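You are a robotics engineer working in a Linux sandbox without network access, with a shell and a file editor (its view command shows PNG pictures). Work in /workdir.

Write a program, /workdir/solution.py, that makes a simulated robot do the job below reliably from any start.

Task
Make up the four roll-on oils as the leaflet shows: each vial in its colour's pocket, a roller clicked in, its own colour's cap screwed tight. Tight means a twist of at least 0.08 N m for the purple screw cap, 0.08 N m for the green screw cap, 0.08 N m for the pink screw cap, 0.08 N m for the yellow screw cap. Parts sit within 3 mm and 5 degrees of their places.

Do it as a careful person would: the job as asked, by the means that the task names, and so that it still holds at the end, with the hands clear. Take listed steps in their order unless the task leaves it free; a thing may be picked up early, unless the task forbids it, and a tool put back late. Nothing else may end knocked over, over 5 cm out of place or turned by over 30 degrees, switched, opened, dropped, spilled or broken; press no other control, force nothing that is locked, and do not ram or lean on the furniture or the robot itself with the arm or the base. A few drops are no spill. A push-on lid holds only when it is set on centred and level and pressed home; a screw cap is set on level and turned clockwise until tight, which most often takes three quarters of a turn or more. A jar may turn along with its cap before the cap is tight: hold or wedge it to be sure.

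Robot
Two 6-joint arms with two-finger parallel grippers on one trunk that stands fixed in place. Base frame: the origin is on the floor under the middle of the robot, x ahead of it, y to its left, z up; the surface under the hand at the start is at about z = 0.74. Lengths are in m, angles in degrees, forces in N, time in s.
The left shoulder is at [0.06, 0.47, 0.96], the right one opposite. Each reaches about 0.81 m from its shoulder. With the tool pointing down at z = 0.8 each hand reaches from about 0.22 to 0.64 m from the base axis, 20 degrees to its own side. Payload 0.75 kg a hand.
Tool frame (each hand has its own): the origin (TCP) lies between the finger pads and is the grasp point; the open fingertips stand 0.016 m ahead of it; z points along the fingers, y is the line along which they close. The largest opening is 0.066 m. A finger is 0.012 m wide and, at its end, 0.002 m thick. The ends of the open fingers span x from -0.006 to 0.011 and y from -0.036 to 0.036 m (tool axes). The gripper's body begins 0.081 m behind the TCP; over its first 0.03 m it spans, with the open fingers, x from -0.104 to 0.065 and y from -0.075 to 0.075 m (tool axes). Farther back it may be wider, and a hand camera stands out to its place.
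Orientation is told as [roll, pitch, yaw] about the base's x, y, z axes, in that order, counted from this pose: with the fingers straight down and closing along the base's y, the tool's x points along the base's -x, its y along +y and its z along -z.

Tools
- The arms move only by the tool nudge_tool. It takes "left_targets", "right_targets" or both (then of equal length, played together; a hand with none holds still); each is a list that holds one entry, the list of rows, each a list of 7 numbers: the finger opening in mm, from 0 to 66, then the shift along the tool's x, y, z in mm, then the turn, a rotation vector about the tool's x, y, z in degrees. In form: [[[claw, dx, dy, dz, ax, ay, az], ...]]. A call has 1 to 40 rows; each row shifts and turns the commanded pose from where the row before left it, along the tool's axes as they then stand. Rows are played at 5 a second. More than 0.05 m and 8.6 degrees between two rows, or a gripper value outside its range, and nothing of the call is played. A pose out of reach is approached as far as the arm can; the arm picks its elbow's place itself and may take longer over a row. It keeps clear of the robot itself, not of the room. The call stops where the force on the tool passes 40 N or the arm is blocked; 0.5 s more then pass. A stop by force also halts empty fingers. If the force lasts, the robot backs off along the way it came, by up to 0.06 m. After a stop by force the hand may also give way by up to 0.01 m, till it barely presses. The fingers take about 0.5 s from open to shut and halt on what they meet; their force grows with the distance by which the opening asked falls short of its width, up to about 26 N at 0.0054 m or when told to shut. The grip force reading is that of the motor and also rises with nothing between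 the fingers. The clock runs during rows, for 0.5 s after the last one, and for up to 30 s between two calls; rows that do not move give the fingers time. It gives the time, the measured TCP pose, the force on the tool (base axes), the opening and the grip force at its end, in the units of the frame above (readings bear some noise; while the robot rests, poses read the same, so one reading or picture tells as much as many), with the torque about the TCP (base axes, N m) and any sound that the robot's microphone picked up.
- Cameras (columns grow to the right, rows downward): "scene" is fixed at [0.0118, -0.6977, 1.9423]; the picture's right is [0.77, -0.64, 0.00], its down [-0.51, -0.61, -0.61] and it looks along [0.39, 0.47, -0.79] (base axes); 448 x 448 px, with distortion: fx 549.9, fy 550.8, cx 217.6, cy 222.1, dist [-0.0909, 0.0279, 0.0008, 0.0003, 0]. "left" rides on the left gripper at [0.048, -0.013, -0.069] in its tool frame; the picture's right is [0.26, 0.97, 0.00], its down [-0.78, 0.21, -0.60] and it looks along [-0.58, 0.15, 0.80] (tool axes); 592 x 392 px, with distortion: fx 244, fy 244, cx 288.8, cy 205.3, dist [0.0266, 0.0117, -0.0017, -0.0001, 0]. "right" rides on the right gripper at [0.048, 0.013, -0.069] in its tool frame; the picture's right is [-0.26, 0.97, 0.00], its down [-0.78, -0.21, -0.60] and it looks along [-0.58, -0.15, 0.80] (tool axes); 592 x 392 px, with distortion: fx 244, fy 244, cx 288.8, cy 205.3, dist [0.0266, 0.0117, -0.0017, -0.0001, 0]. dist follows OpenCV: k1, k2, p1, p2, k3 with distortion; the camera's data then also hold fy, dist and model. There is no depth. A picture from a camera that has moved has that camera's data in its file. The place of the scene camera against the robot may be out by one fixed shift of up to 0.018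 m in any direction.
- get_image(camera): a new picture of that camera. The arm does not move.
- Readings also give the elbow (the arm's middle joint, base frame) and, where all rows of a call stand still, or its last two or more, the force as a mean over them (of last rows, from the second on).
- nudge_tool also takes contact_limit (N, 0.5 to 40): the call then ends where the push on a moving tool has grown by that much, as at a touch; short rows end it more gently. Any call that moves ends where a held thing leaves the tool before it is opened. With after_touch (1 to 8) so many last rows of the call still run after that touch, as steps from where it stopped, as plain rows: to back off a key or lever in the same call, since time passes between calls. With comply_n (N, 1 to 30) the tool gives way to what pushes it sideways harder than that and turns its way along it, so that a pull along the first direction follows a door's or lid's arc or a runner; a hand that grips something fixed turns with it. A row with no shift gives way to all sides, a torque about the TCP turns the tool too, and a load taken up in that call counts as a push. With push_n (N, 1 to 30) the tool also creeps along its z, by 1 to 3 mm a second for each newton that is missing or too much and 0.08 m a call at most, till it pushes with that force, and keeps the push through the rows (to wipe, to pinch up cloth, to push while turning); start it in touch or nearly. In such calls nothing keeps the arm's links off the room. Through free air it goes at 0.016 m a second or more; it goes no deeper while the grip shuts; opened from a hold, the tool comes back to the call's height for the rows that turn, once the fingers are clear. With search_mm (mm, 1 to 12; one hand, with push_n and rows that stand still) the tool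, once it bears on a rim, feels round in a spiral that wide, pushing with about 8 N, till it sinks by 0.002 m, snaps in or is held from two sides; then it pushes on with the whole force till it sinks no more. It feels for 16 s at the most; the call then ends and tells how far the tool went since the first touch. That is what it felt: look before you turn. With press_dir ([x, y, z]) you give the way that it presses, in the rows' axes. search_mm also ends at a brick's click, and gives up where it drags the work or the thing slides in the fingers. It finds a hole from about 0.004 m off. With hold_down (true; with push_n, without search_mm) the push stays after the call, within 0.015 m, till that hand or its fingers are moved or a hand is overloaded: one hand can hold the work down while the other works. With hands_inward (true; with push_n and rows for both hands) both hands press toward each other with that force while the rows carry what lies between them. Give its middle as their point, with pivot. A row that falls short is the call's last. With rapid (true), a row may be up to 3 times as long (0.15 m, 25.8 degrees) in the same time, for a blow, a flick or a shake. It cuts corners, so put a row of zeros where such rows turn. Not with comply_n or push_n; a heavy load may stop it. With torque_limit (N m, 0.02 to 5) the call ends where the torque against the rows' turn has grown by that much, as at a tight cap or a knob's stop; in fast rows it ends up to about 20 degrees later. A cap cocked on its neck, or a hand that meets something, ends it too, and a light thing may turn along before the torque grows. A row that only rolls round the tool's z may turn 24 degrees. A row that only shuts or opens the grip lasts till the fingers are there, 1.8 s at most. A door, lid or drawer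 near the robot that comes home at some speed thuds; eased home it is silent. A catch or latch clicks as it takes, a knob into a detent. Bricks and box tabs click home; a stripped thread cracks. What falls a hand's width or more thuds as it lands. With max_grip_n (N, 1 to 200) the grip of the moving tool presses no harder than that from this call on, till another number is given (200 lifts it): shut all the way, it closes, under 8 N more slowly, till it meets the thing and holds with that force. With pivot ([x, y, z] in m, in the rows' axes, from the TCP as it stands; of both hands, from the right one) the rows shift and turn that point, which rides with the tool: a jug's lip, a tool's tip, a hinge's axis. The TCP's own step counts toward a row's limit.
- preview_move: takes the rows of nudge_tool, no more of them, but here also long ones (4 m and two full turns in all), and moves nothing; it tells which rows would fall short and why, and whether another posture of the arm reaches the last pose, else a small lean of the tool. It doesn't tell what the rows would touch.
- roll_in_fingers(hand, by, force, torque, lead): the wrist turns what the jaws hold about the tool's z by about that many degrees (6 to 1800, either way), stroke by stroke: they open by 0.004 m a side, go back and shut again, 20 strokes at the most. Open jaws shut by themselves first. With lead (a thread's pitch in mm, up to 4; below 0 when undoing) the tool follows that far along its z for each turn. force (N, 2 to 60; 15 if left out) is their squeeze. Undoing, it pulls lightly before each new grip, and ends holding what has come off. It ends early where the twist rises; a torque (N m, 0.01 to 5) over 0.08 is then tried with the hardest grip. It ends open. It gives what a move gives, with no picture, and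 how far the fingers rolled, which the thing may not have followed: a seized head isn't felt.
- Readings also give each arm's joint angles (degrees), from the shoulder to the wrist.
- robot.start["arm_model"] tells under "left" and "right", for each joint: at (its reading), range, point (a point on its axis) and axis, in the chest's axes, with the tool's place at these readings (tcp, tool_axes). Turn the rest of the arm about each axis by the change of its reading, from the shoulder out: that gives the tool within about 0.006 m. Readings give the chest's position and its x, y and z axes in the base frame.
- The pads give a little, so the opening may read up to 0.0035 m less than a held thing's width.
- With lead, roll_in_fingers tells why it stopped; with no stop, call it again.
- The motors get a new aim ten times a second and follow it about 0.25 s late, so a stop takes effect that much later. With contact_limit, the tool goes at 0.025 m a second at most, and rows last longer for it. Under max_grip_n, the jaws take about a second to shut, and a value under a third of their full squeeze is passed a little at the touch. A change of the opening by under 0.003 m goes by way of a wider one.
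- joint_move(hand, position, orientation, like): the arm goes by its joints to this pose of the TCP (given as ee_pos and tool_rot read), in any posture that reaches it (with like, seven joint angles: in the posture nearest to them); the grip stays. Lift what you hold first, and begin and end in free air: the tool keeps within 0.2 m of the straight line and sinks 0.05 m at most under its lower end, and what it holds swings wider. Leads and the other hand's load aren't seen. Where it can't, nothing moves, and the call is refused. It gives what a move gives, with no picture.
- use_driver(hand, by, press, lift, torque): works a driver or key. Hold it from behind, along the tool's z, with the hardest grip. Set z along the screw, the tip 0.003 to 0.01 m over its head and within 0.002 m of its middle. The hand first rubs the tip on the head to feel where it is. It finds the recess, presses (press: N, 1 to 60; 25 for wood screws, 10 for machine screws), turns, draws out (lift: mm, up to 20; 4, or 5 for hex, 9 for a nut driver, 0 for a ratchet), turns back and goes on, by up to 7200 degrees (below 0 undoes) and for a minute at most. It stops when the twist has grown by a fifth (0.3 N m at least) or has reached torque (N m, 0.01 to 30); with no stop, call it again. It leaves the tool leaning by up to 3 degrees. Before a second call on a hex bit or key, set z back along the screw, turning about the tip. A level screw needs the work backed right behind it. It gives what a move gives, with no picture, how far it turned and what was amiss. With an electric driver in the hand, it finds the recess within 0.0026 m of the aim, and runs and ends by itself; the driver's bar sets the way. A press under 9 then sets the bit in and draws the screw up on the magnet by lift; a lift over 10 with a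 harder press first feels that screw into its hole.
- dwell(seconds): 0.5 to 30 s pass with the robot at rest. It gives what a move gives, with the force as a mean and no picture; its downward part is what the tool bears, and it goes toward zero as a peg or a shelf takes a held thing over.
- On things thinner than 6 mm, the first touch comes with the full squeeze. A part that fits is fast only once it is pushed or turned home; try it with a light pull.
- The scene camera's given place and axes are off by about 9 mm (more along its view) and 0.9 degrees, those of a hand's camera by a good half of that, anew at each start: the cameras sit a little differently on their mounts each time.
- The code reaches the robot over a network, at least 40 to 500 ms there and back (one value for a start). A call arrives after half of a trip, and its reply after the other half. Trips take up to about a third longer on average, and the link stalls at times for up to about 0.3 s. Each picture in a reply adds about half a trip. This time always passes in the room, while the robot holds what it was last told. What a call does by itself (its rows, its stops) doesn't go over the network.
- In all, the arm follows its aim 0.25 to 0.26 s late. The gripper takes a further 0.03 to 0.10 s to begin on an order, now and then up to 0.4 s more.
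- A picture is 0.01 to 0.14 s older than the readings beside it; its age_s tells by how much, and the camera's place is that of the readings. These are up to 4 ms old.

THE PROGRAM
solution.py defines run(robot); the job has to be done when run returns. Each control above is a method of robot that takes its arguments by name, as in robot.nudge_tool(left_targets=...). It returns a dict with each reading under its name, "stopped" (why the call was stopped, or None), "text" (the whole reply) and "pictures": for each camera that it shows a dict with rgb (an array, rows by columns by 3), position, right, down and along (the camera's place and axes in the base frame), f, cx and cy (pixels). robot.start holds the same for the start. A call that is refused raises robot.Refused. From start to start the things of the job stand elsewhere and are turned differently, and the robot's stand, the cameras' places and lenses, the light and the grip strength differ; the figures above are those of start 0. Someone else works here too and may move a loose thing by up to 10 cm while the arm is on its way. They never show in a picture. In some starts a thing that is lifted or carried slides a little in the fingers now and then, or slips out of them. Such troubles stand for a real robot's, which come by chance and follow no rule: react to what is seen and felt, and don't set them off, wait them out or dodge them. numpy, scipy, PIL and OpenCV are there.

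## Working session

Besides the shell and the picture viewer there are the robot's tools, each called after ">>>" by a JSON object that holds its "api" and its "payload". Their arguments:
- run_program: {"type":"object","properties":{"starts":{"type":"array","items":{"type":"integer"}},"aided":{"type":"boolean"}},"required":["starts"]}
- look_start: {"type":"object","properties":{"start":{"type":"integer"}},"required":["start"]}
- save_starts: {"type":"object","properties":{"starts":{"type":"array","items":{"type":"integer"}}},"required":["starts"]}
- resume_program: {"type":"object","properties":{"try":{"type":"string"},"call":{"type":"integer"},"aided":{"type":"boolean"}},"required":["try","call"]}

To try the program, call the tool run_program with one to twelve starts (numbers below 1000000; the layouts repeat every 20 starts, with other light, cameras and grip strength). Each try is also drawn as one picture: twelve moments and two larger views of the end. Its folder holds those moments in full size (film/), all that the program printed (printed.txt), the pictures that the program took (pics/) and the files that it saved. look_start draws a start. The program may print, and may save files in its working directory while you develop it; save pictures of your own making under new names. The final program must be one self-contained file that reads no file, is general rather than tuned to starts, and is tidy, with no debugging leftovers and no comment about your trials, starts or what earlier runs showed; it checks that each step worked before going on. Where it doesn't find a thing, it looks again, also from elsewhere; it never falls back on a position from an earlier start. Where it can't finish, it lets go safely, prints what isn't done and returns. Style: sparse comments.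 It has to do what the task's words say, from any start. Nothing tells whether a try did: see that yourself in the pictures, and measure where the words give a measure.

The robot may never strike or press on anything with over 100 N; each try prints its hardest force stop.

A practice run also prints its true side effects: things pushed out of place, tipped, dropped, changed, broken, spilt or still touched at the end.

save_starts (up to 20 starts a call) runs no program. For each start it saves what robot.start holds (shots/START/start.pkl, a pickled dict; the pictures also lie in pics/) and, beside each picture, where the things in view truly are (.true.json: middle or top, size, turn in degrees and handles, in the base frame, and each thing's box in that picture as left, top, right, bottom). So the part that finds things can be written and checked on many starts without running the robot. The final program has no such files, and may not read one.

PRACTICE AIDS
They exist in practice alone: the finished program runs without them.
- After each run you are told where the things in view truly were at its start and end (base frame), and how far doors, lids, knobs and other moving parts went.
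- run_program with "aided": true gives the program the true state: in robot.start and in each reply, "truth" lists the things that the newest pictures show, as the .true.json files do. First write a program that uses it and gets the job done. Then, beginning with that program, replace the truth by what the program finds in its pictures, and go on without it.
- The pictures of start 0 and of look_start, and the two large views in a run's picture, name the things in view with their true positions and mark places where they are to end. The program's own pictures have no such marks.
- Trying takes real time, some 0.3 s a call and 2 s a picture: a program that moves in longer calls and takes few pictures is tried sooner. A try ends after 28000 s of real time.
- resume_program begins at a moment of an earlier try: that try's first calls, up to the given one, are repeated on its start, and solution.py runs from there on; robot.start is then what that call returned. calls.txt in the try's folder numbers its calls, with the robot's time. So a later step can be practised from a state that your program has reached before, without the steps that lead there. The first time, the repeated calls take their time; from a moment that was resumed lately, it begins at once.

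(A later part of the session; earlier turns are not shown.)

View /workdir/my/a.png

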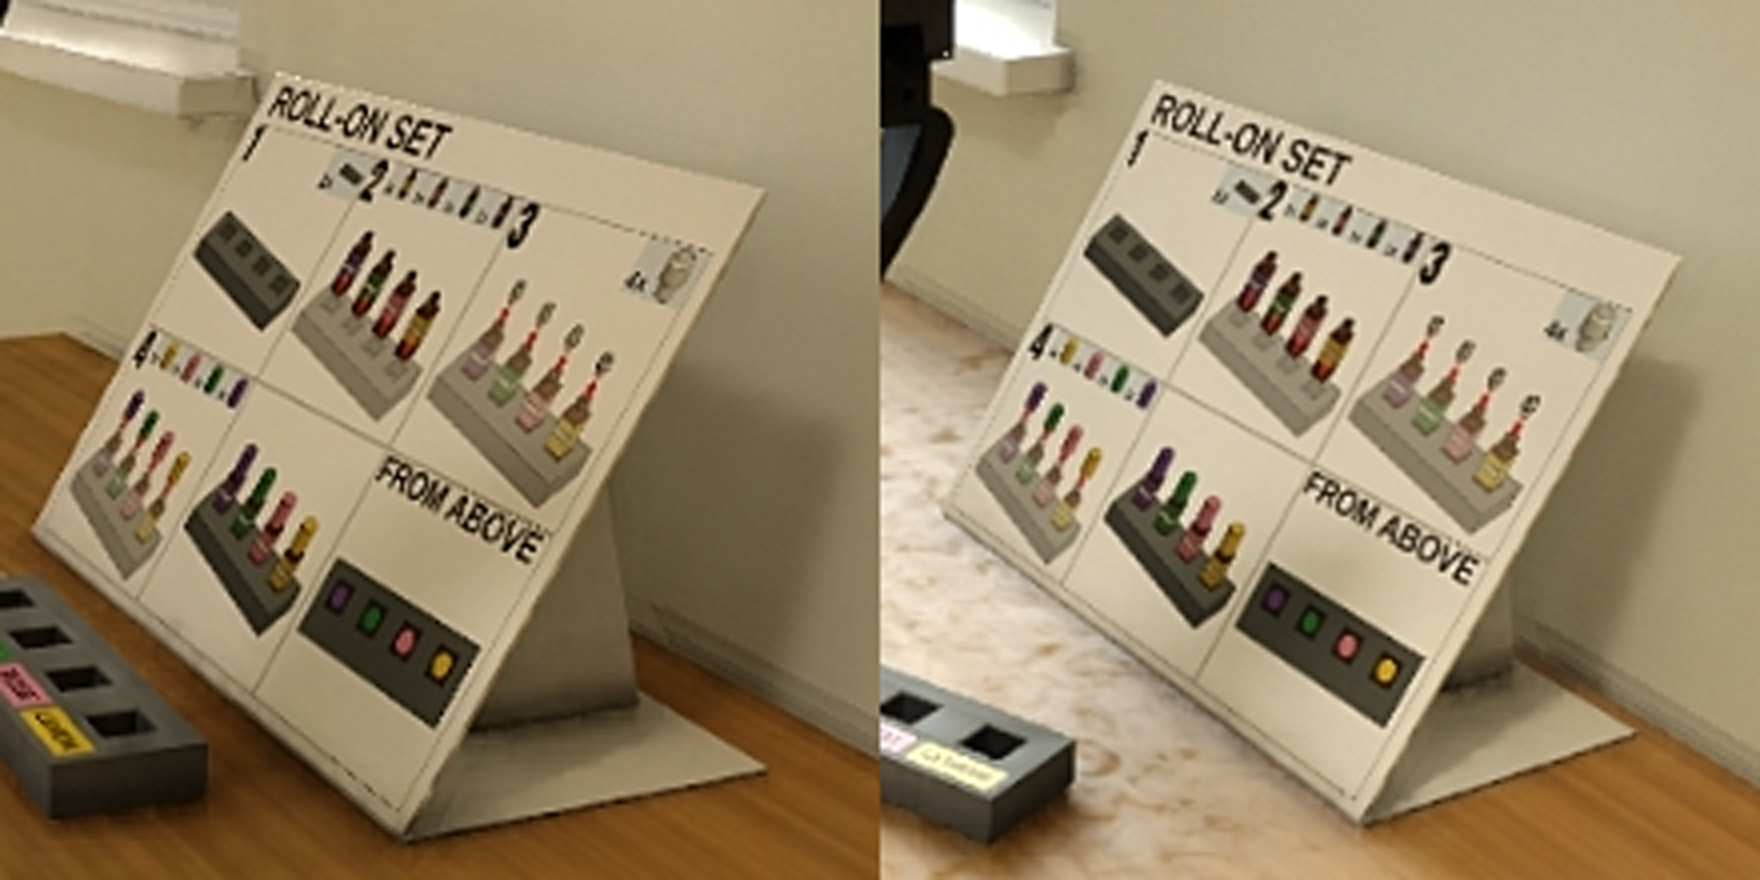

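View /workdir/runs/002_start5/pics/000_scene.png

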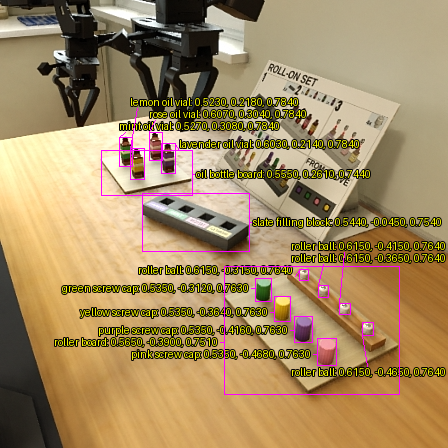

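```bash
mkdir -p /workdir/dev; cd /workdir; cat > dev/base.py <<'EOF'
import numpy as np, pickle, time
from scipy.spatial.transform import Rotation as Rot
np.set_printoptions(precision=4, suppress=True, linewidth=200)
R0 = np.diag([-1., 1., -1.])
def rpy2R(a): return Rot.from_euler('xyz', a, degrees=True).as_matrix() @ R0
def R2rpy(R): return Rot.from_matrix(R @ R0).as_euler('xyz', degrees=True)
def rz(a): return Rot.from_euler('z', a, degrees=True).as_matrix()
def ry(a): return Rot.from_euler('y', a, degrees=True).as_matrix()
def lean(yaw, tilt, flip=0):
    return rz(yaw) @ ry(-tilt) @ rz(flip) @ R0
LOG=[]
def slim(r):
    return {k:v for k,v in r.items() if k not in('pictures','text')}
class Hand:
    def __init__(s, robot, side):
        s.robot, s.side = robot, side
        s.r = robot.start
        s.p, s.R = s.pose()
        s.grip = 66.
    def pose(s):
        return np.array(s.r[s.side+'_ee_pos']), rpy2R(s.r[s.side+'_tool_rot'])
    def rows(s, p, R, grip, step=0.03, turn=7., n=None):
        rv = Rot.from_matrix(s.R.T @ R).as_rotvec()
        if n is None:
            n = int(max(1, np.ceil(np.linalg.norm(p-s.p)/step), np.ceil(np.degrees(np.linalg.norm(rv))/turn)))
        out=[]; Rc=s.R
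        for i in range(n):
            d = Rc.T @ (p-s.p)/n
            out.append([float(grip), *map(float,d*1000), *map(float,np.degrees(rv)/n)])
            Rc = Rc @ Rot.from_rotvec(rv/n).as_matrix()
        return out
    def go(s, p=None, R=None, grip=None, step=0.03, turn=7., n=None, still=0, tag='', **kw):
        p = s.p if p is None else np.array(p,float); R = s.R if R is None else R
        grip = s.grip if grip is None else grip
        rows = s.rows(p,R,grip,step,turn,n)+[[float(grip),0,0,0,0,0,0]]*still
        t=time.time()
        while rows:
            s.r = s.robot.nudge_tool(**{s.side+'_targets':[rows[:40]]}, **kw)
            rows=rows[40:]
        s.p, s.R, s.grip = p, R, grip
        s.show(tag)
        return s.r
    def show(s,tag=''):
        pm,Rm=s.pose()
        r=s.r
        print(tag, s.side[0], 't=%.1f'%r['time'], 'cmd',s.p,'err mm',np.round((pm-s.p)*1000,1),'deg',np.round(np.degrees(Rot.from_matrix(Rm@s.R.T).as_rotvec()),1),'F',r[s.side+'_contact_force'],'T',r[s.side+'_torque'],'op',r[s.side+'_opening'],r[s.side+'_gripper_force'],'q',r[s.side+'_joint angles'],r['stopped'],list(r.get('pictures',{})))
    def snap(s,name,cam=None):
        r=s.robot.get_image(camera=cam or s.side)
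        LOG.append((name,r))
        return r
def things(r):
    return r.get('truth')
def dump():
    pickle.dump(LOG,open('log.pkl','wb'))
EOF
cat > dev/e1.py <<'EOF'
def run(robot):
    print(robot.start.keys()); print(str(robot.start['truth'])[:400])
    L,R=Hand(robot,'left'),Hand(robot,'right')
    r=R.go(p=[0.48,-0.39,0.92],R=lean(0,0))
    print(r['text'])
    print(r.keys())
    R.snap('a')
    R.go(); R.go(); R.go()
    for i in range(4): R.go(p=R.p+[0.002,0,0])
    for i in range(4): R.go(p=R.p+[0,0.002,0])
    for i in range(4): R.go(p=R.p+[0,0,0.002])
    R.go(p=[0.56,-0.39,0.83],R=lean(0,20),grip=66); R.snap('b')
    R.go(p=[0.59,-0.365,0.80],R=lean(0,40),grip=30); R.snap('c')
    R.go(p=[0.50,-0.2,0.9],R=lean(30,20),grip=66); R.snap('d')
    R.go(p=[0.53,-0.09,0.83],R=lean(35,30)); R.snap('e')
    R.go(p=[0.45,-0.3,0.95],R=lean(0,0))
    L.go(p=[0.48,0.26,0.95],R=lean(0,0)); L.snap('f')
    L.go(p=[0.49,0.22,0.85],R=lean(0,25)); L.snap('g')
    L.go(p=[0.48,0.218,0.80],R=lean(0,45)); L.snap('h')
    L.go(p=[0.45,0.218,0.92],R=lean(0,25));
    L.go(p=[0.58,0.05,0.93],R=lean(-40,55)); L.snap('i')
    r=robot.preview_move(left_targets=[[[66,0,0,200,0,0,0]]])
    print(r)
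    dump()
EOF
cat dev/base.py dev/e1.py > solution.py
```

```text
(no output)
```

>>> {"api": "run_program", "payload": {"starts": [5], "aided": true}}

```text
start 5: the program ran to its end; ended at 33 s after 36 calls; force stops 0; side effects: none; picture: runs/003_start5/film.png
truly, at the start (base frame, m): slate filling block middle [0.544, -0.045, 0.754], turned -67.0 degrees; lavender oil vial middle [0.603, 0.214, 0.784], turned -92.0 degrees; mint oil vial middle [0.527, 0.308, 0.784], turned -92.0 degrees; rose oil vial middle [0.607, 0.304, 0.784], turned -92.0 degrees; lemon oil vial middle [0.523, 0.218, 0.784], turned -92.0 degrees; roller ball middle [0.615, -0.315, 0.764], turned -90.0 degrees; purple screw cap middle [0.535, -0.416, 0.763], turned -90.0 degrees; roller ball middle [0.615, -0.365, 0.764], turned -90.0 degrees; green screw cap middle [0.535, -0.312, 0.763], turned -90.0 degrees; roller ball middle [0.615, -0.415, 0.764], turned -90.0 degrees; pink screw cap middle [0.535, -0.468, 0.763], turned -90.0 degrees; roller ball middle [0.615, -0.465, 0.764], turned -90.0 degrees; yellow screw cap middle [0.535, -0.364, 0.763], turned -90.0 degrees; roller board middle [0.565, -0.39, 0.751], turned -90.0 degrees; oil bottle board middle [0.555, 0.261, 0.744], turned -92.0 degrees
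truly, at the end (base frame, m): slate filling block middle [0.544, -0.045, 0.754], turned -67.0 degrees; lavender oil vial middle [0.603, 0.214, 0.784], turned -92.0 degrees; mint oil vial middle [0.527, 0.308, 0.784], turned -92.0 degrees; rose oil vial middle [0.607, 0.304, 0.784], turned -92.0 degrees; lemon oil vial middle [0.523, 0.218, 0.784], turned -92.0 degrees; roller ball middle [0.615, -0.315, 0.764], turned -90.0 degrees; purple screw cap middle [0.535, -0.416, 0.763], turned -90.0 degrees; roller ball middle [0.615, -0.365, 0.764], turned -90.0 degrees; green screw cap middle [0.535, -0.312, 0.763], turned -90.0 degrees; roller ball middle [0.615, -0.415, 0.764], turned -90.0 degrees; pink screw cap middle [0.535, -0.468, 0.763], turned -90.0 degrees; roller ball middle [0.615, -0.465, 0.764], turned -90.0 degrees; yellow screw cap middle [0.535, -0.364, 0.763], turned -90.0 degrees; roller board middle [0.565, -0.39, 0.751], turned -90.0 degrees; roll-on set leaflet middle [0.819, -0.023, 0.873], turned -90.0 degrees; oil bottle board middle [0.555, 0.261, 0.744], turned -92.0 degrees
 2 at its end (1 is at the shoulder); short by 0.081 m and 0.0 degrees; no clear posture reaches the last pose from here)', 'truth': [{'name': 'slate filling block', 'centre': [0.544, -0.045, 0.754], 'size': [0.224, 0.072, 0.028], 'yaw': -67.0, 'tilt': 0, 'foot_top_z': [0.74, 0.768]}, {'name': 'lavender oil vial', 'centre': [0.603, 0.214, 0.784], 'size': [0.024, 0.024, 0.072], 'yaw': -92.0, 'tilt': 0, 'foot_top_z': [0.748, 0.82]}, {'name': 'mint oil vial', 'centre': [0.527, 0.308, 0.784], 'size': [0.024, 0.024, 0.072], 'yaw': -92.0, 'tilt': 0, 'foot_top_z': [0.748, 0.82]}, {'name': 'rose oil vial', 'centre': [0.607, 0.304, 0.784], 'size': [0.024, 0.024, 0.072], 'yaw': -92.0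, 'tilt': 0, 'foot_top_z': [0.748, 0.82]}, {'name': 'lemon oil vial', 'centre': [0.523, 0.218, 0.784], 'size': [0.024, 0.024, 0.072], 'yaw': -92.0, 'tilt': 0, 'foot_top_z': [0.748, 0.82]}, {'name': 'roller ball', 'centre': [0.615, -0.315, 0.764], 'size': [0.015, 0.015, 0.023], 'yaw': -90.0, 'tilt': 0, 'foot_top_z': [0.753, 0.776]}, {'name': 'purple screw cap', 'centre': [0.535, -0.416, 0.763], 'size': [0.023, 0.023, 0.03], 'yaw': -90.0, 'tilt': 0, 'foot_top_z': [0.748, 0.778]}, {'name': 'roller ball', 'centre': [0.615, -0.365, 0.764], 'size': [0.015, 0.015, 0.023], 'yaw': -90.0, 'tilt': 0, 'foot_top_z': [0.753, 0.776]}, {'name': 'green screw cap', 'centre': [0.535, -0.312, 0.763], 'size': [0.023, 0.023, 0.03], 'yaw': -90.0, 'tilt': 0, 'foot_top_z': [0.748, 0.778]}, {'name': 'roller ball', 'centre': [0.615, -0.415, 0.764], 'size': [0.015, 0.015, 0.023], 'yaw': -90.0, 'tilt': 0, 'foot_top_z': [0.753, 0.776]}, {'name': 'pink screw cap', 'centre': [0.535, -0.468, 0.763], 'size': [0.023, 0.023, 0.03], 'yaw': -90.0, 'tilt': 0, 'foot_top_z': [0.748, 0.778]}, {'name': 'roller ball', 'centre': [0.615, -0.465, 0.764], 'size': [0.015, 0.015, 0.023], 'yaw': -90.0, 'tilt': 0, 'foot_top_z': [0.753, 0.776]}, {'name': 'yellow screw cap', 'centre': [0.535, -0.364, 0.763], 'size': [0.023, 0.023, 0.03], 'yaw': -90.0, 'tilt': 0, 'foot_top_z': [0.748, 0.778]}, {'name': 'roller board', 'centre': [0.565, -0.39, 0.751], 'size': [0.22, 0.17, 0.022], 'yaw': -90.0, 'tilt': 0, 'foot_top_z': [0.74, 0.762]}, {'name': 'roll-on set leaflet', 'centre': [0.819, -0.023, 0.873], 'size': [0.42, 0.193, 0.265], 'yaw': -90.0, 'tilt': 0, 'foot_top_z': [0.74, 1.005]}, {'name': 'oil bottle board', 'centre': [0.555, 0.261, 0.744], 'size': [0.22, 0.17, 0.008], 'yaw': -92.0, 'tilt': 0, 'foot_top_z': [0.74, 0.748]}],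 'pictures': {}}
```

```bash
cd /workdir; ls -R runs/003_start5 | head -80; cut -c1-420 runs/003_start5/printed.txt; head -5 runs/003_start5/calls.txt | cut -c1-300
```

```text
runs/003_start5:
calls.txt
film
film.png
log.pkl
pics
printed.txt
solution.py

runs/003_start5/film:
00_0s.png
01_5s.png
02_5s.png
03_11s.png
04_11s.png
05_17s.png
06_17s.png
07_23s.png
08_23s.png
09_29s.png
10_29s.png
11_33s.png

runs/003_start5/pics:
000_left.json
000_left.png
000_right.json
000_right.png
000_scene.json
000_scene.png
002_right.json
002_right.png
021_right.json
021_right.png
024_right.json
024_right.png
026_right.json
026_right.png
028_right.json
028_right.png
032_left.json
032_left.png
034_left.json
034_left.png
037_left.json
037_left.png
040_left.json
040_left.png
dict_keys(['stopped', 'text', 'time', 'left_ee_pos', 'left_tool_rot', 'left_contact_force', 'left_torque', 'left_opening', 'left_gripper_force', 'left_joint angles', 'left_elbow', 'right_ee_pos', 'right_tool_rot', 'right_contact_force', 'right_torque', 'right_opening', 'right_gripper_force', 'right_joint angles', 'right_elbow', 'chest position', 'chest axes', 'truth', 'pictures', 'arm_model'])
[{'name': 'slate filling block', 'centre': [0.544, -0.045, 0.754], 'size': [0.224, 0.072, 0.028], 'yaw': -67.0, 'tilt': 0, 'foot_top_z': [0.74, 0.768]}, {'name': 'lavender oil vial', 'centre': [0.603, 0.214, 0.784], 'size': [0.024, 0.024, 0.072], 'yaw': -92.0, 'tilt': 0, 'foot_top_z': [0.748, 0.82]}, {'name': 'mint oil vial', 'centre': [0.527, 0.308, 0.784], 'size': [0.024, 0.024, 0.072], 'yaw': -
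 r t=2.0 cmd [ 0.48 -0.39  0.92] err mm [-0.6  0.9  6.2] deg [ 0.2 -0.4 -0.1] F [-0.5, 0.0, 0.7] T [-0.03, 0.04, 0.03] op 0.0659 0.1 q [10.8, 16.9, 0.0, 93.3, 0.2, 69.4, 10.9] None []
time: 2.0
left_ee_pos: [0.3526, 0.0313, 0.9829]
left_tool_rot: [0.8, 0.3, -0.1]
left_contact_force: [0.2, 1.2, 0.6]
left_torque: [0.01, 0.05, -0.02]
left_opening: 0.0662
left_gripper_force: 0.1
left_joint angles: [56.3, 37.9, 0.0, 47.8, -0.1, 95.2, 56.2]
left_elbow: [0.1875, 0.2797, 1.161]
right_ee_pos: [0.4794, -0.3891, 0.9262]
right_tool_rot: [0.2, -0.4, -0.1]
right_contact_force: [-0.5, 0.0, 0.7]
right_torque: [-0.03, 0.04, 0.03]
right_opening: 0.0659
right_gripper_force: 0.1
right_joint angles: [10.8, 16.9, 0.0, 93.3, 0.2, 69.4, 10.9]
right_elbow: [0.204, -0.442, 1.2288]
right joints allow a turn about the tool's z of: [160.0, -180.0]
chest position: [-0.0, -0.0001, 0.9599]
chest axes: [[1.0, 0.0, 0.0], [0.0, 1.0, 0.0], [0.0, 0.0, 1.0]]
dict_keys(['stopped', 'text', 'time', 'left_ee_pos', 'left_tool_rot', 'left_contact_force', 'left_torque', 'left_opening', 'left_gripper_force', 'left_joint angles', 'left_elbow', 'right_ee_pos', 'right_tool_rot', 'right_contact_force', 'right_torque', 'right_opening', 'right_gripper_force', 'right_joint angles', 'right_elbow', "right joints allow a turn about the tool's z of", 'chest position', 'chest axes', 'truth'
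 r t=2.9 cmd [ 0.48 -0.39  0.92] err mm [-0.3  0.4  5.4] deg [ 0.2 -0.4 -0.1] F [-1.0, 0.0, 0.7] T [-0.01, 0.09, -0.01] op 0.0659 0.1 q [10.8, 17.0, 0.0, 93.3, 0.2, 69.3, 10.8] None []
 r t=3.7 cmd [ 0.48 -0.39  0.92] err mm [-0.3  0.3  5.3] deg [ 0.2 -0.4 -0.2] F [-1.8, -0.5, 1.8] T [0.02, 0.08, -0.02] op 0.0659 0.0 q [10.8, 17.0, 0.0, 93.3, 0.2, 69.3, 10.8] None []
 r t=4.5 cmd [ 0.48 -0.39  0.92] err mm [-0.3  0.3  5.1] deg [ 0.2 -0.4 -0.2] F [-0.7, -0.2, 0.1] T [-0.07, 0.08, -0.02] op 0.0659 0.1 q [10.8, 17.0, 0.0, 93.3, 0.2, 69.3, 10.8] None []
 r t=5.3 cmd [ 0.482 -0.39   0.92 ] err mm [-2.2  0.3  2.7] deg [ 0.2 -0.  -0.2] F [-3.6, 0.2, 0.0] T [-0.02, 0.03, -0.01] op 0.0659 0.0 q [10.8, 17.4, 0.0, 93.3, 0.2, 69.3, 10.8] None []
 r t=6.0 cmd [ 0.484 -0.39   0.92 ] err mm [-2.1  0.6  2.4] deg [ 0.2 -0.2 -0.2] F [-4.1, -1.4, -0.8] T [0.0, -0.07, 0.0] op 0.0659 0.0 q [10.8, 17.7, 0.0, 92.8, 0.2, 69.3, 10.8] None []
 r t=6.8 cmd [ 0.486 -0.39   0.92 ] err mm [-1.6  1.2  2.4] deg [ 0.2 -0.3 -0.2] F [-3.8, -0.8, 0.6] T [0.01, -0.09, 0.02] op 0.0659 0.1 q [10.8, 18.2, 0.0, 92.2, 0.2, 69.3, 10.8] None []
 r t=7.6 cmd [ 0.488 -0.39   0.92 ] err mm [-1.2  1.6  2.3] deg [ 0.2 -0.3 -0.2] F [-4.0, -0.4, -0.6] T [0.02, -0.09, 0.02] op 0.0659 0.0 q [10.7, 18.5, 0.0, 91.6, 0.2, 69.6, 10.8] None []
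 r t=8.4 cmd [ 0.488 -0.388  0.92 ] err mm [-0.6 -0.3  2.6] deg [ 0.2 -0.3 -0.2] F [-3.3, -0.5, -0.5] T [0.0, -0.1, 0.03] op 0.0659 0.0 q [10.7, 18.7, 0.0, 91.4, 0.2, 69.7, 10.8] None []
 r t=9.2 cmd [ 0.488 -0.386  0.92 ] err mm [-0.6 -1.3  2.6] deg [ 0.2 -0.3 -0.1] F [-3.1, -1.6, 0.0] T [0.03, -0.1, 0.01] op 0.0659 0.0 q [10.9, 18.7, 0.0, 91.4, 0.2, 69.7, 10.9] None []
 r t=9.9 cmd [ 0.488 -0.384  0.92 ] err mm [-0.9 -0.9  2.6] deg [ 0.2 -0.3 -0.1] F [-3.4, -0.6, 0.0] T [0.01, -0.06, 0.02] op 0.0659 0.0 q [11.2, 18.7, 0.0, 91.3, 0.2, 69.7, 11.2] None []
 r t=10.7 cmd [ 0.488 -0.382  0.92 ] err mm [-0.6 -0.9  2.8] deg [ 0.2 -0.3 -0.1] F [-3.0, -1.0, -0.3] T [0.0, -0.11, 0.02] op 0.0659 0.0 q [11.5, 18.8, 0.0, 91.2, 0.2, 69.8, 11.5] None []
 r t=11.5 cmd [ 0.488 -0.382  0.922] err mm [-0.9 -0.8  0.9] deg [ 0.2 -0.2 -0.1] F [-3.3, 0.4, -1.0] T [-0.02, -0.1, 0.01] op 0.0659 0.0 q [11.5, 18.8, 0.0, 91.1, 0.2, 69.9, 11.5] None []
 r t=12.3 cmd [ 0.488 -0.382  0.924] err mm [-1.4 -0.8  0.1] deg [ 0.2 -0.  -0.1] F [-2.9, -0.9, -0.1] T [0.03, -0.08, 0.0] op 0.0659 0.1 q [11.5, 18.8, 0.0, 90.9, 0.2, 70.3, 11.5] None []
 r t=13.1 cmd [ 0.488 -0.382  0.926] err mm [-1.1 -0.7 -1. ] deg [ 0.1  0.1 -0.1] F [-2.1, -0.4, -0.5] T [-0.02, -0.1, 0.01] op 0.0659 0.1 q [11.5, 18.8, 0.0, 90.6, 0.2, 70.7, 11.5] None []
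 r t=13.8 cmd [ 0.488 -0.382  0.928] err mm [-1.5 -0.7 -2. ] deg [ 0.1  0.3 -0.1] F [-1.9, 0.0, -0.6] T [-0.01, -0.09, 0.03] op 0.0659 0.1 q [11.5, 18.8, 0.0, 90.5, 0.2, 71.0, 11.5] None []
 r t=15.4 cmd [ 0.56 -0.39  0.83] err mm [1.5 3.4 8. ] deg [ 0.8 -0.4  0.3] F [0.8, 0.3, 1.6] T [0.0, 0.08, -0.02] op 0.0659 0.0 q [10.6, 28.0, 0.0, 96.9, -5.1, 35.0, 14.1] None []
 r t=16.9 cmd [ 0.59  -0.365  0.8  ] err mm [ 5.9 -0.9  8.5] deg [ 0.8 -0.7 -1. ] F [0.3, -0.3, 0.6] T [-0.1, 0.01, -0.06] op 0.0302 0.0 q [14.4, 33.1, 0.0, 103.8, -70.2, 10.0, 82.2] None []
 r t=19.2 cmd [ 0.5 -0.2  0.9] err mm [ -3.5  -4.2 -20.5] deg [-1.1  1.6 -0.7] F [-0.4, -0.3, -1.4] T [0.04, -0.08, 0.02] op 0.0662 0.0 q [31.7, 25.3, 0.0, 91.7, -1.2, 45.0, 3.0] None []
 r t=20.9 cmd [ 0.53 -0.09  0.83] err mm [-0.4 -4.1  1. ] deg [-0.5  0.4 -0.1] F [-3.0, -2.6, 0.8] T [-0.06, 0.08, -0.01] op 0.0662 0.1 q [39.5, 40.6, 0.0, 78.1, -4.5, 32.1, 7.7] None []
 r t=23.4 cmd [ 0.45 -0.3   0.95] err mm [  2.8   3.2 -10.5] deg [-0.5  0.5  0.5] F [3.7, 2.4, -0.8] T [0.01, -0.06, 0.02] op 0.0662 0.0 q [23.9, 17.2, 0.0, 90.2, -0.2, 73.3, 23.4] None []
 l t=25.9 cmd [0.48 0.26 0.95] err mm [-0.5 -0.7 -9.2] deg [ 0.2  1.5 -0. ] F [4.1, -2.3, 0.6] T [0.06, 0.05, 0.0] op 0.0662 0.1 q [26.4, 25.2, 0.0, 77.3, 0.5, 78.9, 26.3] None []
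 l t=27.5 cmd [0.49 0.22 0.85] err mm [ 2.9 -1.7 11.3] deg [-0.9 -0.1  0.5] F [0.8, -0.3, 1.1] T [0.07, 0.0, 0.06] op 0.0662 0.0 q [35.6, 24.5, 0.0, 99.1, -23.1, 37.4, 52.4] None []
 l t=28.8 cmd [0.48  0.218 0.8  ] err mm [ 3.4 -4.2  9.7] deg [-1.9 -0.2  0.5] F [1.0, -0.9, 0.6] T [-0.02, 0.03, -0.06] op 0.0662 0.1 q [41.9, 29.6, 0.0, 113.9, -91.7, 27.4, 125.5] None []
 l t=30.5 cmd [0.45  0.218 0.92 ] err mm [ -1.8   0.8 -12.5] deg [0.5 0.8 0. ] F [-0.5, 1.0, -1.6] T [-0.08, -0.04, -0.04] op 0.0662 0.0 q [39.5, 14.9, 0.0, 104.0, -22.3, 44.5, 53.1] None []
 l t=32.6 cmd [0.58 0.05 0.93] err mm [-4.5  0.9  2.3] deg [ 0.1  0.2 -0.3] F [-3.6, 2.3, 1.5] T [0.08, 0.11, 0.0] op 0.0662 0.0 q [38.7, 36.4, 0.0, 76.9, 6.3, 12.1, -7.1] None []
{'stopped': None, 'text': 'left hand would fall short: row 1 (row 1: joint 2 at its end (1 is at the shoulder); short by 0.081 m and 0.0 degrees; no clear posture reaches the last pose from here)', 'left hand would fall short': 'row 1 (row 1: joint 2 at its end (1 is at the shoulder); short by 0.081 m and 0.0 degrees; no clear posture reaches the last pose from here)', 'truth': [{'name': 'slate filling block', 'centr
1 2.0 s nudge_tool
2 2.1 s get_image
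3 2.9 s nudge_tool
4 3.7 s nudge_tool
5 4.5 s nudge_tool
```

```bash
cd /workdir; cat > dev/mont.py <<'EOF'
import sys,cv2,numpy as np
def mont(ims,out,cols=3,scale=1,labels=None):
    ims=[i.copy() for i in ims]
    h=max(i.shape[0] for i in ims); w=max(i.shape[1] for i in ims)
    o=[]
    for k,i in enumerate(ims):
        c=np.zeros((h,w,3),np.uint8); c[:i.shape[0],:i.shape[1]]=i
        if scale!=1: c=cv2.resize(c,None,fx=scale,fy=scale,interpolation=cv2.INTER_CUBIC if scale>1 else cv2.INTER_AREA)
        if labels: cv2.putText(c,str(labels[k]),(3,14),cv2.FONT_HERSHEY_SIMPLEX,0.5,(0,0,255),1)
        o.append(c)
    cols=min(cols,len(o))
    while len(o)%cols: o.append(o[0]*0)
    cv2.imwrite(out,np.vstack([np.hstack(o[r:r+cols]) for r in range(0,len(o),cols)]))
if __name__=='__main__':
    out,cols,scale=sys.argv[1],int(sys.argv[2]),float(sys.argv[3])
    fs=sys.argv[4:]
    mont([cv2.imread(f) for f in fs],out,cols,scale,[f.split('/')[-1][:-4] for f in fs])
EOF
python dev/mont.py my/a.png 3 1 runs/003_start5/pics/0{02,21,24,26,28}_right.png runs/003_start5/pics/0{32,34,37,40}_left.png
```

```text
(no output)
```

View /workdir/my/a.png

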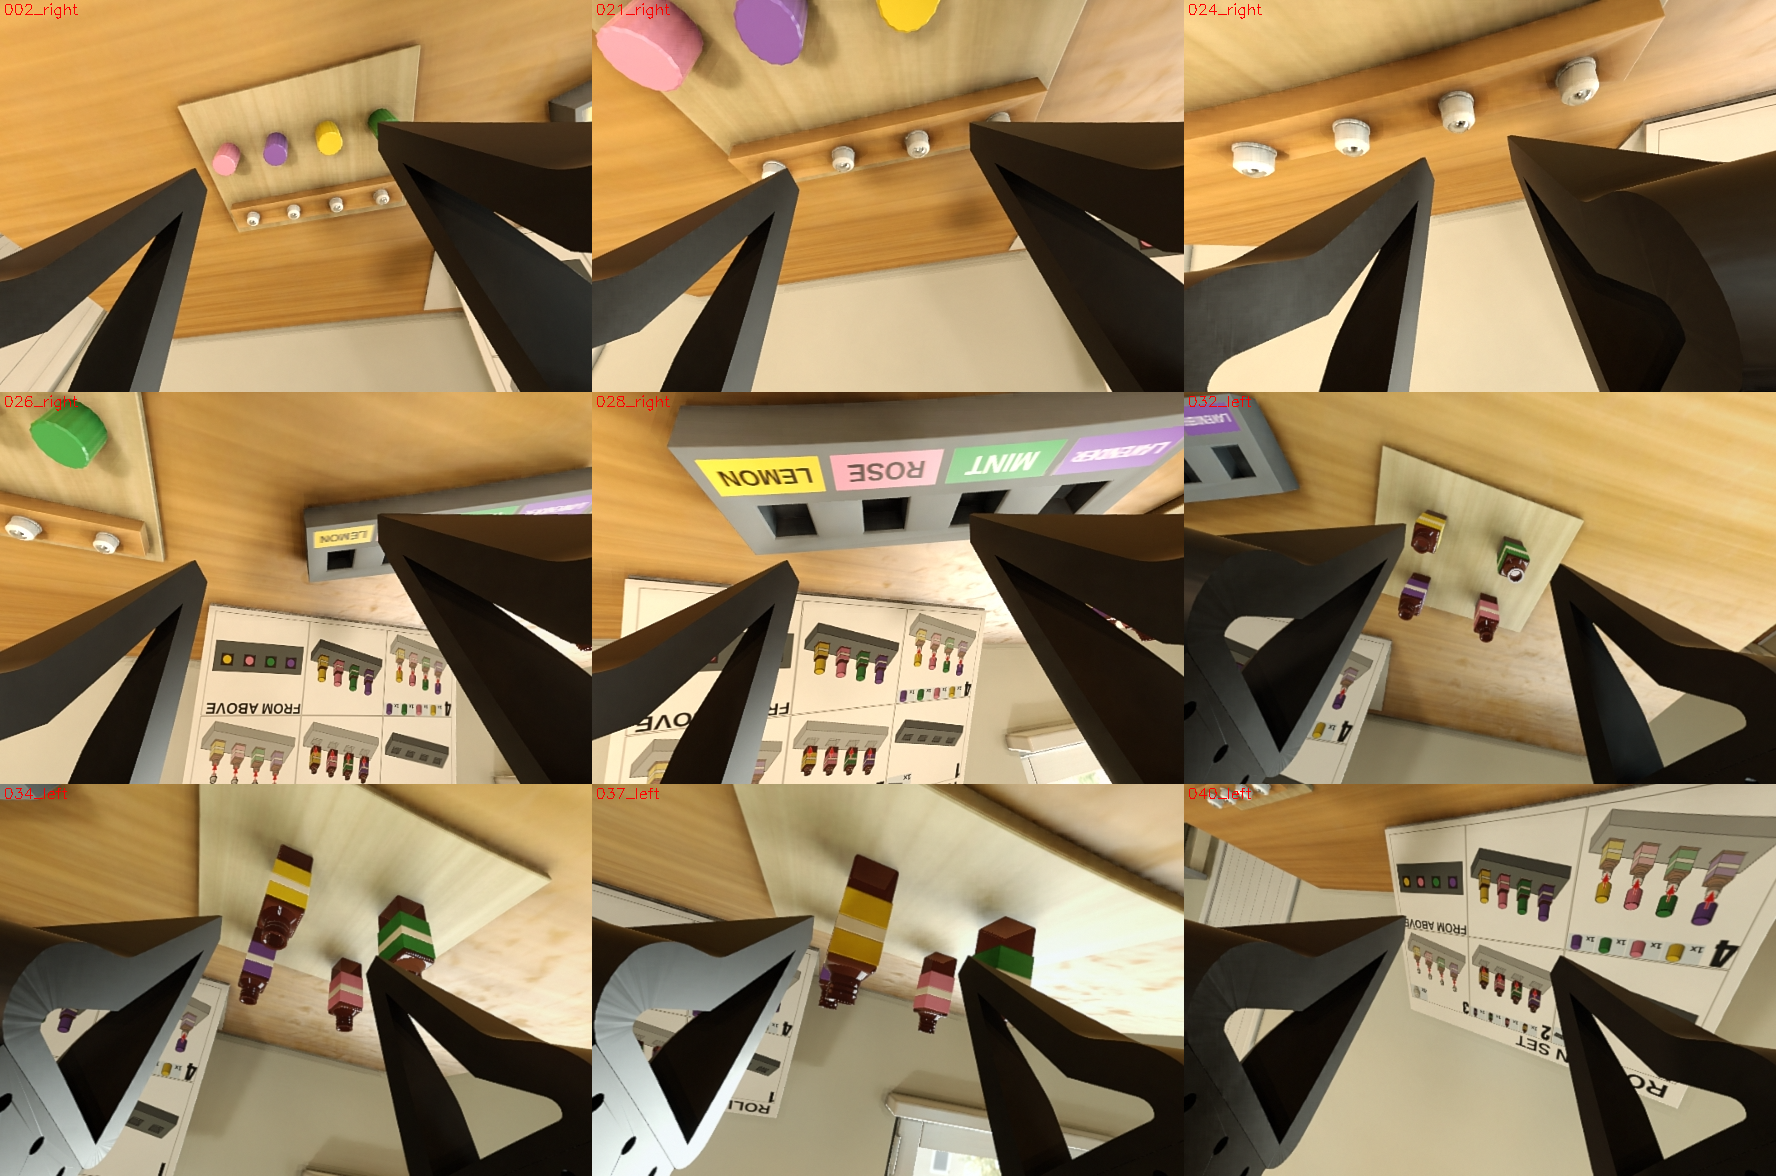

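```bash
cd /workdir; cat > dev/tools.py <<'EOF'
import numpy as np, cv2, pickle, json, sys
from scipy.spatial.transform import Rotation as Rot
sys.path.insert(0,'/workdir/dev')
from mont import mont
np.set_printoptions(precision=4, suppress=True, linewidth=200)
def camK(p): return np.array([[p['f'],0,p['cx']],[0,p.get('fy',p['f']),p['cy']],[0,0,1.]])
def camR(p):
    R=np.stack([p['right'],p['down'],p['along']],1); u,s,v=np.linalg.svd(R); return u@v
def proj(p,X,R=None,t=None):
    R=camR(p) if R is None else R; t=np.array(p['position']) if t is None else t
    Xc=(np.asarray(X,float).reshape(-1,3)-t)@R
    return cv2.projectPoints(Xc,np.zeros(3),np.zeros(3),camK(p),np.array(p['dist'],float))[0][:,0]
def bgr(p): return np.ascontiguousarray(p['rgb'][:,:,::-1])
def zoom(im,x0,y0,x1,y1,s,grid=10):
    c=cv2.resize(im[y0:y1,x0:x1],None,fx=s,fy=s,interpolation=cv2.INTER_CUBIC)
    if grid:
        for x in range((x0//grid+1)*grid,x1,grid):
            X=int((x-x0+.5)*s); cv2.line(c,(X,0),(X,5),(255,0,0)); 
            if x%(2*grid)==0: cv2.putText(c,str(x),(X-10,16),0,0.35,(255,0,0))
        for y in range((y0//grid+1)*grid,y1,grid):
            Y=int((y-y0+.5)*s); cv2.line(c,(0,Y),(5,Y),(255,0,0)); 
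            if y%(2*grid)==0: cv2.putText(c,str(y),(6,Y+4),0,0.35,(255,0,0))
    return c
EOF
python - <<'EOF'
import sys; sys.path.insert(0,'dev')
from tools import *
L=dict(pickle.load(open('runs/003_start5/log.pkl','rb')))
g=lambda n:list(L[n]['pictures'].values())[0]
a=zoom(bgr(g('h')),200,50,400,270,4)
b=zoom(bgr(g('c')),120,50,320,170,4)
c=zoom(bgr(g('g')),200,50,400,270,4)
d=zoom(bgr(g('b')),200,100,400,200,4)
cv2.imwrite('my/a.png',np.hstack([a,np.vstack([b,d])]))
cv2.imwrite('my/b.png',zoom(bgr(g('e')),60,0,592,180,3))
print([ (t['name'],t.get('box')) for t in L['e']['truth'] if 'box' in t])
EOF
```

```text
[]
```

View /workdir/my/a.png

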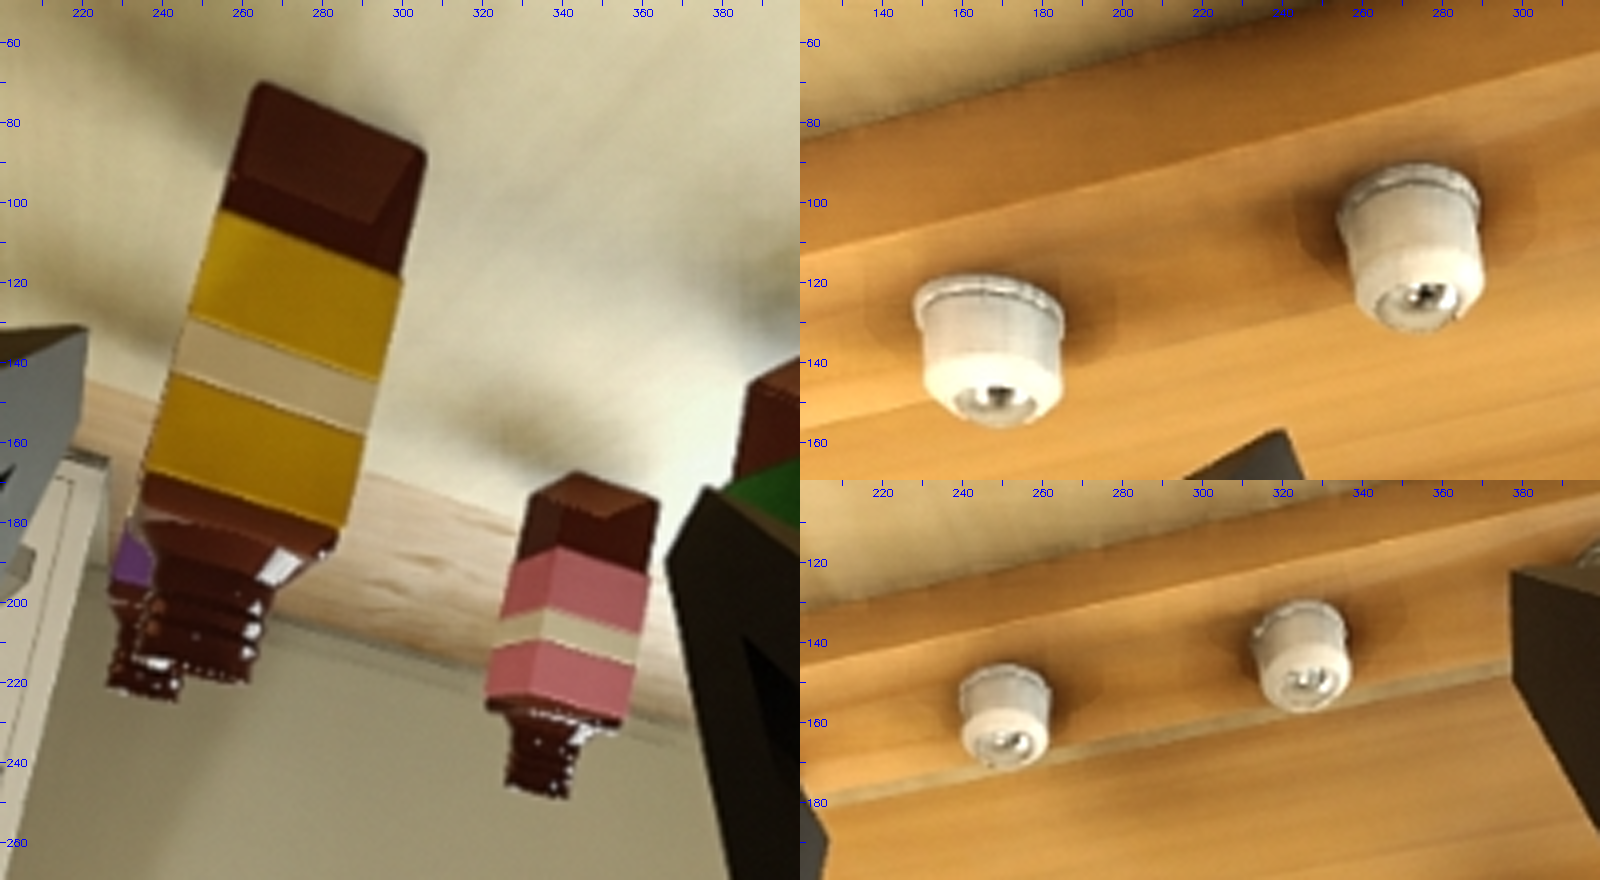

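View /workdir/my/b.png

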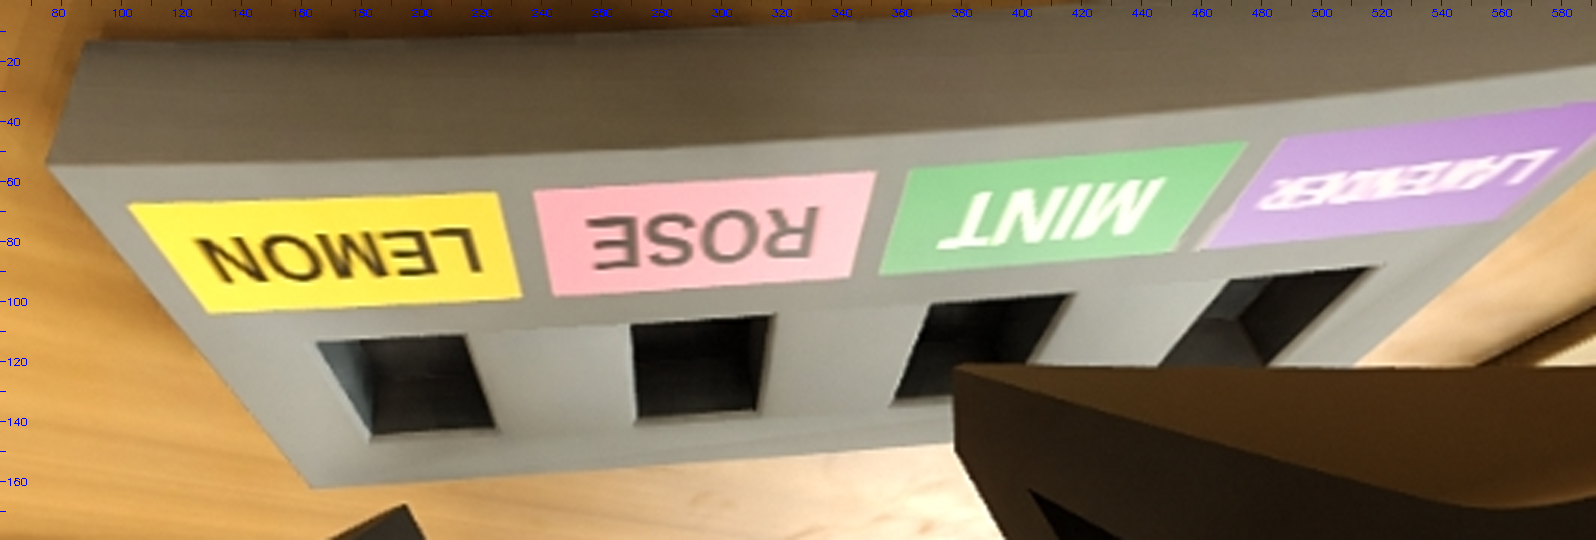

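```bash
cd /workdir; python - <<'EOF'
import sys; sys.path.insert(0,'dev')
from tools import *
from scipy.optimize import least_squares
L=dict(pickle.load(open('runs/003_start5/log.pkl','rb')))
g=lambda n:list(L[n]['pictures'].values())[0]
p=g('e')
Rb=Rot.from_euler('z',-67,degrees=True).as_matrix(); c=np.array([.544,-.045,.768])
Z=lambda x,y:(60+x/3-.5,y/3-.5)
def model(q):
    pitch,lw,v0,v1,ps,pv=q[:6]
    P=[([.112,-.036,0],Z(47,161)),([.112,.036,0],Z(311,488)),([.112,-.036,-.028],Z(86,42))]
    lab=[[(127,203),(497,192),(523,297),(207,313)],[(533,190),(877,171),(850,277),(554,296)],[(910,169),(1247,142),(1171,251),(878,275)],[(1283,139),None,(1499,217),(1195,251)]]
    for i,l in enumerate(lab):
        u=(1.5-i)*pitch
        for (a,b),z in zip([(u+lw/2,v0),(u-lw/2,v0),(u-lw/2,v1),(u+lw/2,v1)],l):
            if z: P.append(([a,b,0],Z(*z)))
    pk=[[(316,341),(468,333),(501,432),(368,443)],[(629,323),(777,313),(759,414),(634,425)],[(930,303),(1078,292),None,(888,407)],[(1233,278),(1385,263),None,None]]
    for i,l in enumerate(pk):
        u=(1.5-i)*pitch
        for (a,b),z in zip([(u+ps/2,pv-ps/2),(u-ps/2,pv-ps/2),(u-ps/2,pv+ps/2),(u+ps/2,pv+ps/2)],l):
            if z: P.append(([a,b,0],Z(*z)))
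    P.append(([-.112,q[6],0],Z(1353,364))); P.append(([-.112,q[7],0],Z(1590,170)));P.append(([q[8],-.036,0],Z(1590,66)));P.append(([q[9],.036,0],Z(950,442)))
    return np.array([x for x,_ in P]),np.array([x for _,x in P])
def f(x):
    X,u=model(x[6:]); R=Rot.from_rotvec(x[:3]).as_matrix()@camR(p)
    return (proj(p,X@Rb.T+c,R,p['position']+x[3:6])-u).ravel()
s=least_squares(f,[0]*6+[.05,.046,-.03,-.01,.026,.01,0,0,-.08,0],x_scale=.01)
print(np.degrees(s.x[:3]),s.x[3:6]*1000,s.x[6:]*1000,np.std(s.fun))
print(s.fun.reshape(-1,2).round(1).tolist())
EOF
```

```text
[-1.2253 -1.2164  1.6317] [ 5.4373  4.6372 -0.9241] [ 54.0426  49.3427 -31.1127 -13.1914  26.4105   7.1892  20.1913 -19.963  -92.6989 -31.8862] 0.7935716990238446
[[-0.3, 2.3], [0.9, 1.1], [1.3, -3.5], [0.3, 0.4], [0.8, 0.1], [0.6, -0.2], [0.9, -0.4], [0.0, 0.2], [-0.1, -0.1], [-0.1, -0.3], [-0.1, -0.4], [-0.3, -0.2], [0.3, -0.6], [-1.0, 0.0], [-0.2, -0.3], [-0.7, -0.7], [-0.4, 0.4], [0.3, -0.8], [-3.1, 0.6], [-0.8, 0.4], [-0.2, 0.3], [0.2, -0.5], [-0.9, 0.6], [-0.2, 0.6], [0.7, 0.2], [0.3, -0.4], [0.4, 0.3], [0.1, 0.1], [1.0, -0.7], [0.0, 0.3], [-0.2, 0.4], [0.3, 0.3], [0.2, 0.3], [-0.0, -0.2], [0.1, 0.9]]
```

```bash
cd /workdir; cat > dev/e2.py <<'EOF'
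def run(robot):
    L,R=Hand(robot,'left'),Hand(robot,'right')
    L.go(p=[0.40,0.3,0.98],R=lean(0,0))
    R.go(p=[0.46,-0.10,0.90],R=lean(25,0),still=3); R.snap('a')
    R.go(p=[0.47,-0.09,0.86],R=lean(23,10),still=3); R.snap('b')
    R.go(p=[0.47,-0.09,0.88],R=lean(23,10),grip=0,still=3); R.snap('c')
    R.go(p=[0.46,-0.20,0.88],R=lean(23,0))
    R.go(p=[0.46,-0.20,0.88],R=lean(23,0,180),turn=8)
    R.go(p=[0.56,-0.05,0.86],R=lean(30,40,180),grip=66,still=3); R.snap('d')
    R.go(p=[0.56,-0.05,0.82],R=lean(30,40,180),grip=66,still=3); R.snap('e')
    R.go(p=[0.46,-0.20,0.88],R=lean(23,0,180))
    R.go(R=lean(23,0,90),turn=8)
    R.go(R=lean(23,0,0),turn=8)
    c=np.array([.544,-.045,.768]); u=rz(-67)[:,0]; v=rz(-67)[:,1]
    R.go(p=c-v*0.07+[0,0,.06],R=lean(23,30),grip=0)
    R.go(p=c-v*0.07+[0,0,0.0],step=0.01,still=3);R.snap('f')
    for i in range(8):
        R.go(p=R.p+v*0.006,still=2)
    r=R.snap('g')
    print([t for t in r['truth'] if 'block' in t['name']])
    R.go(p=R.p-v*0.05+[0,0,.05])
    dump()
EOF
cat dev/base.py dev/e2.py > solution.py
```

```text
(no output)
```

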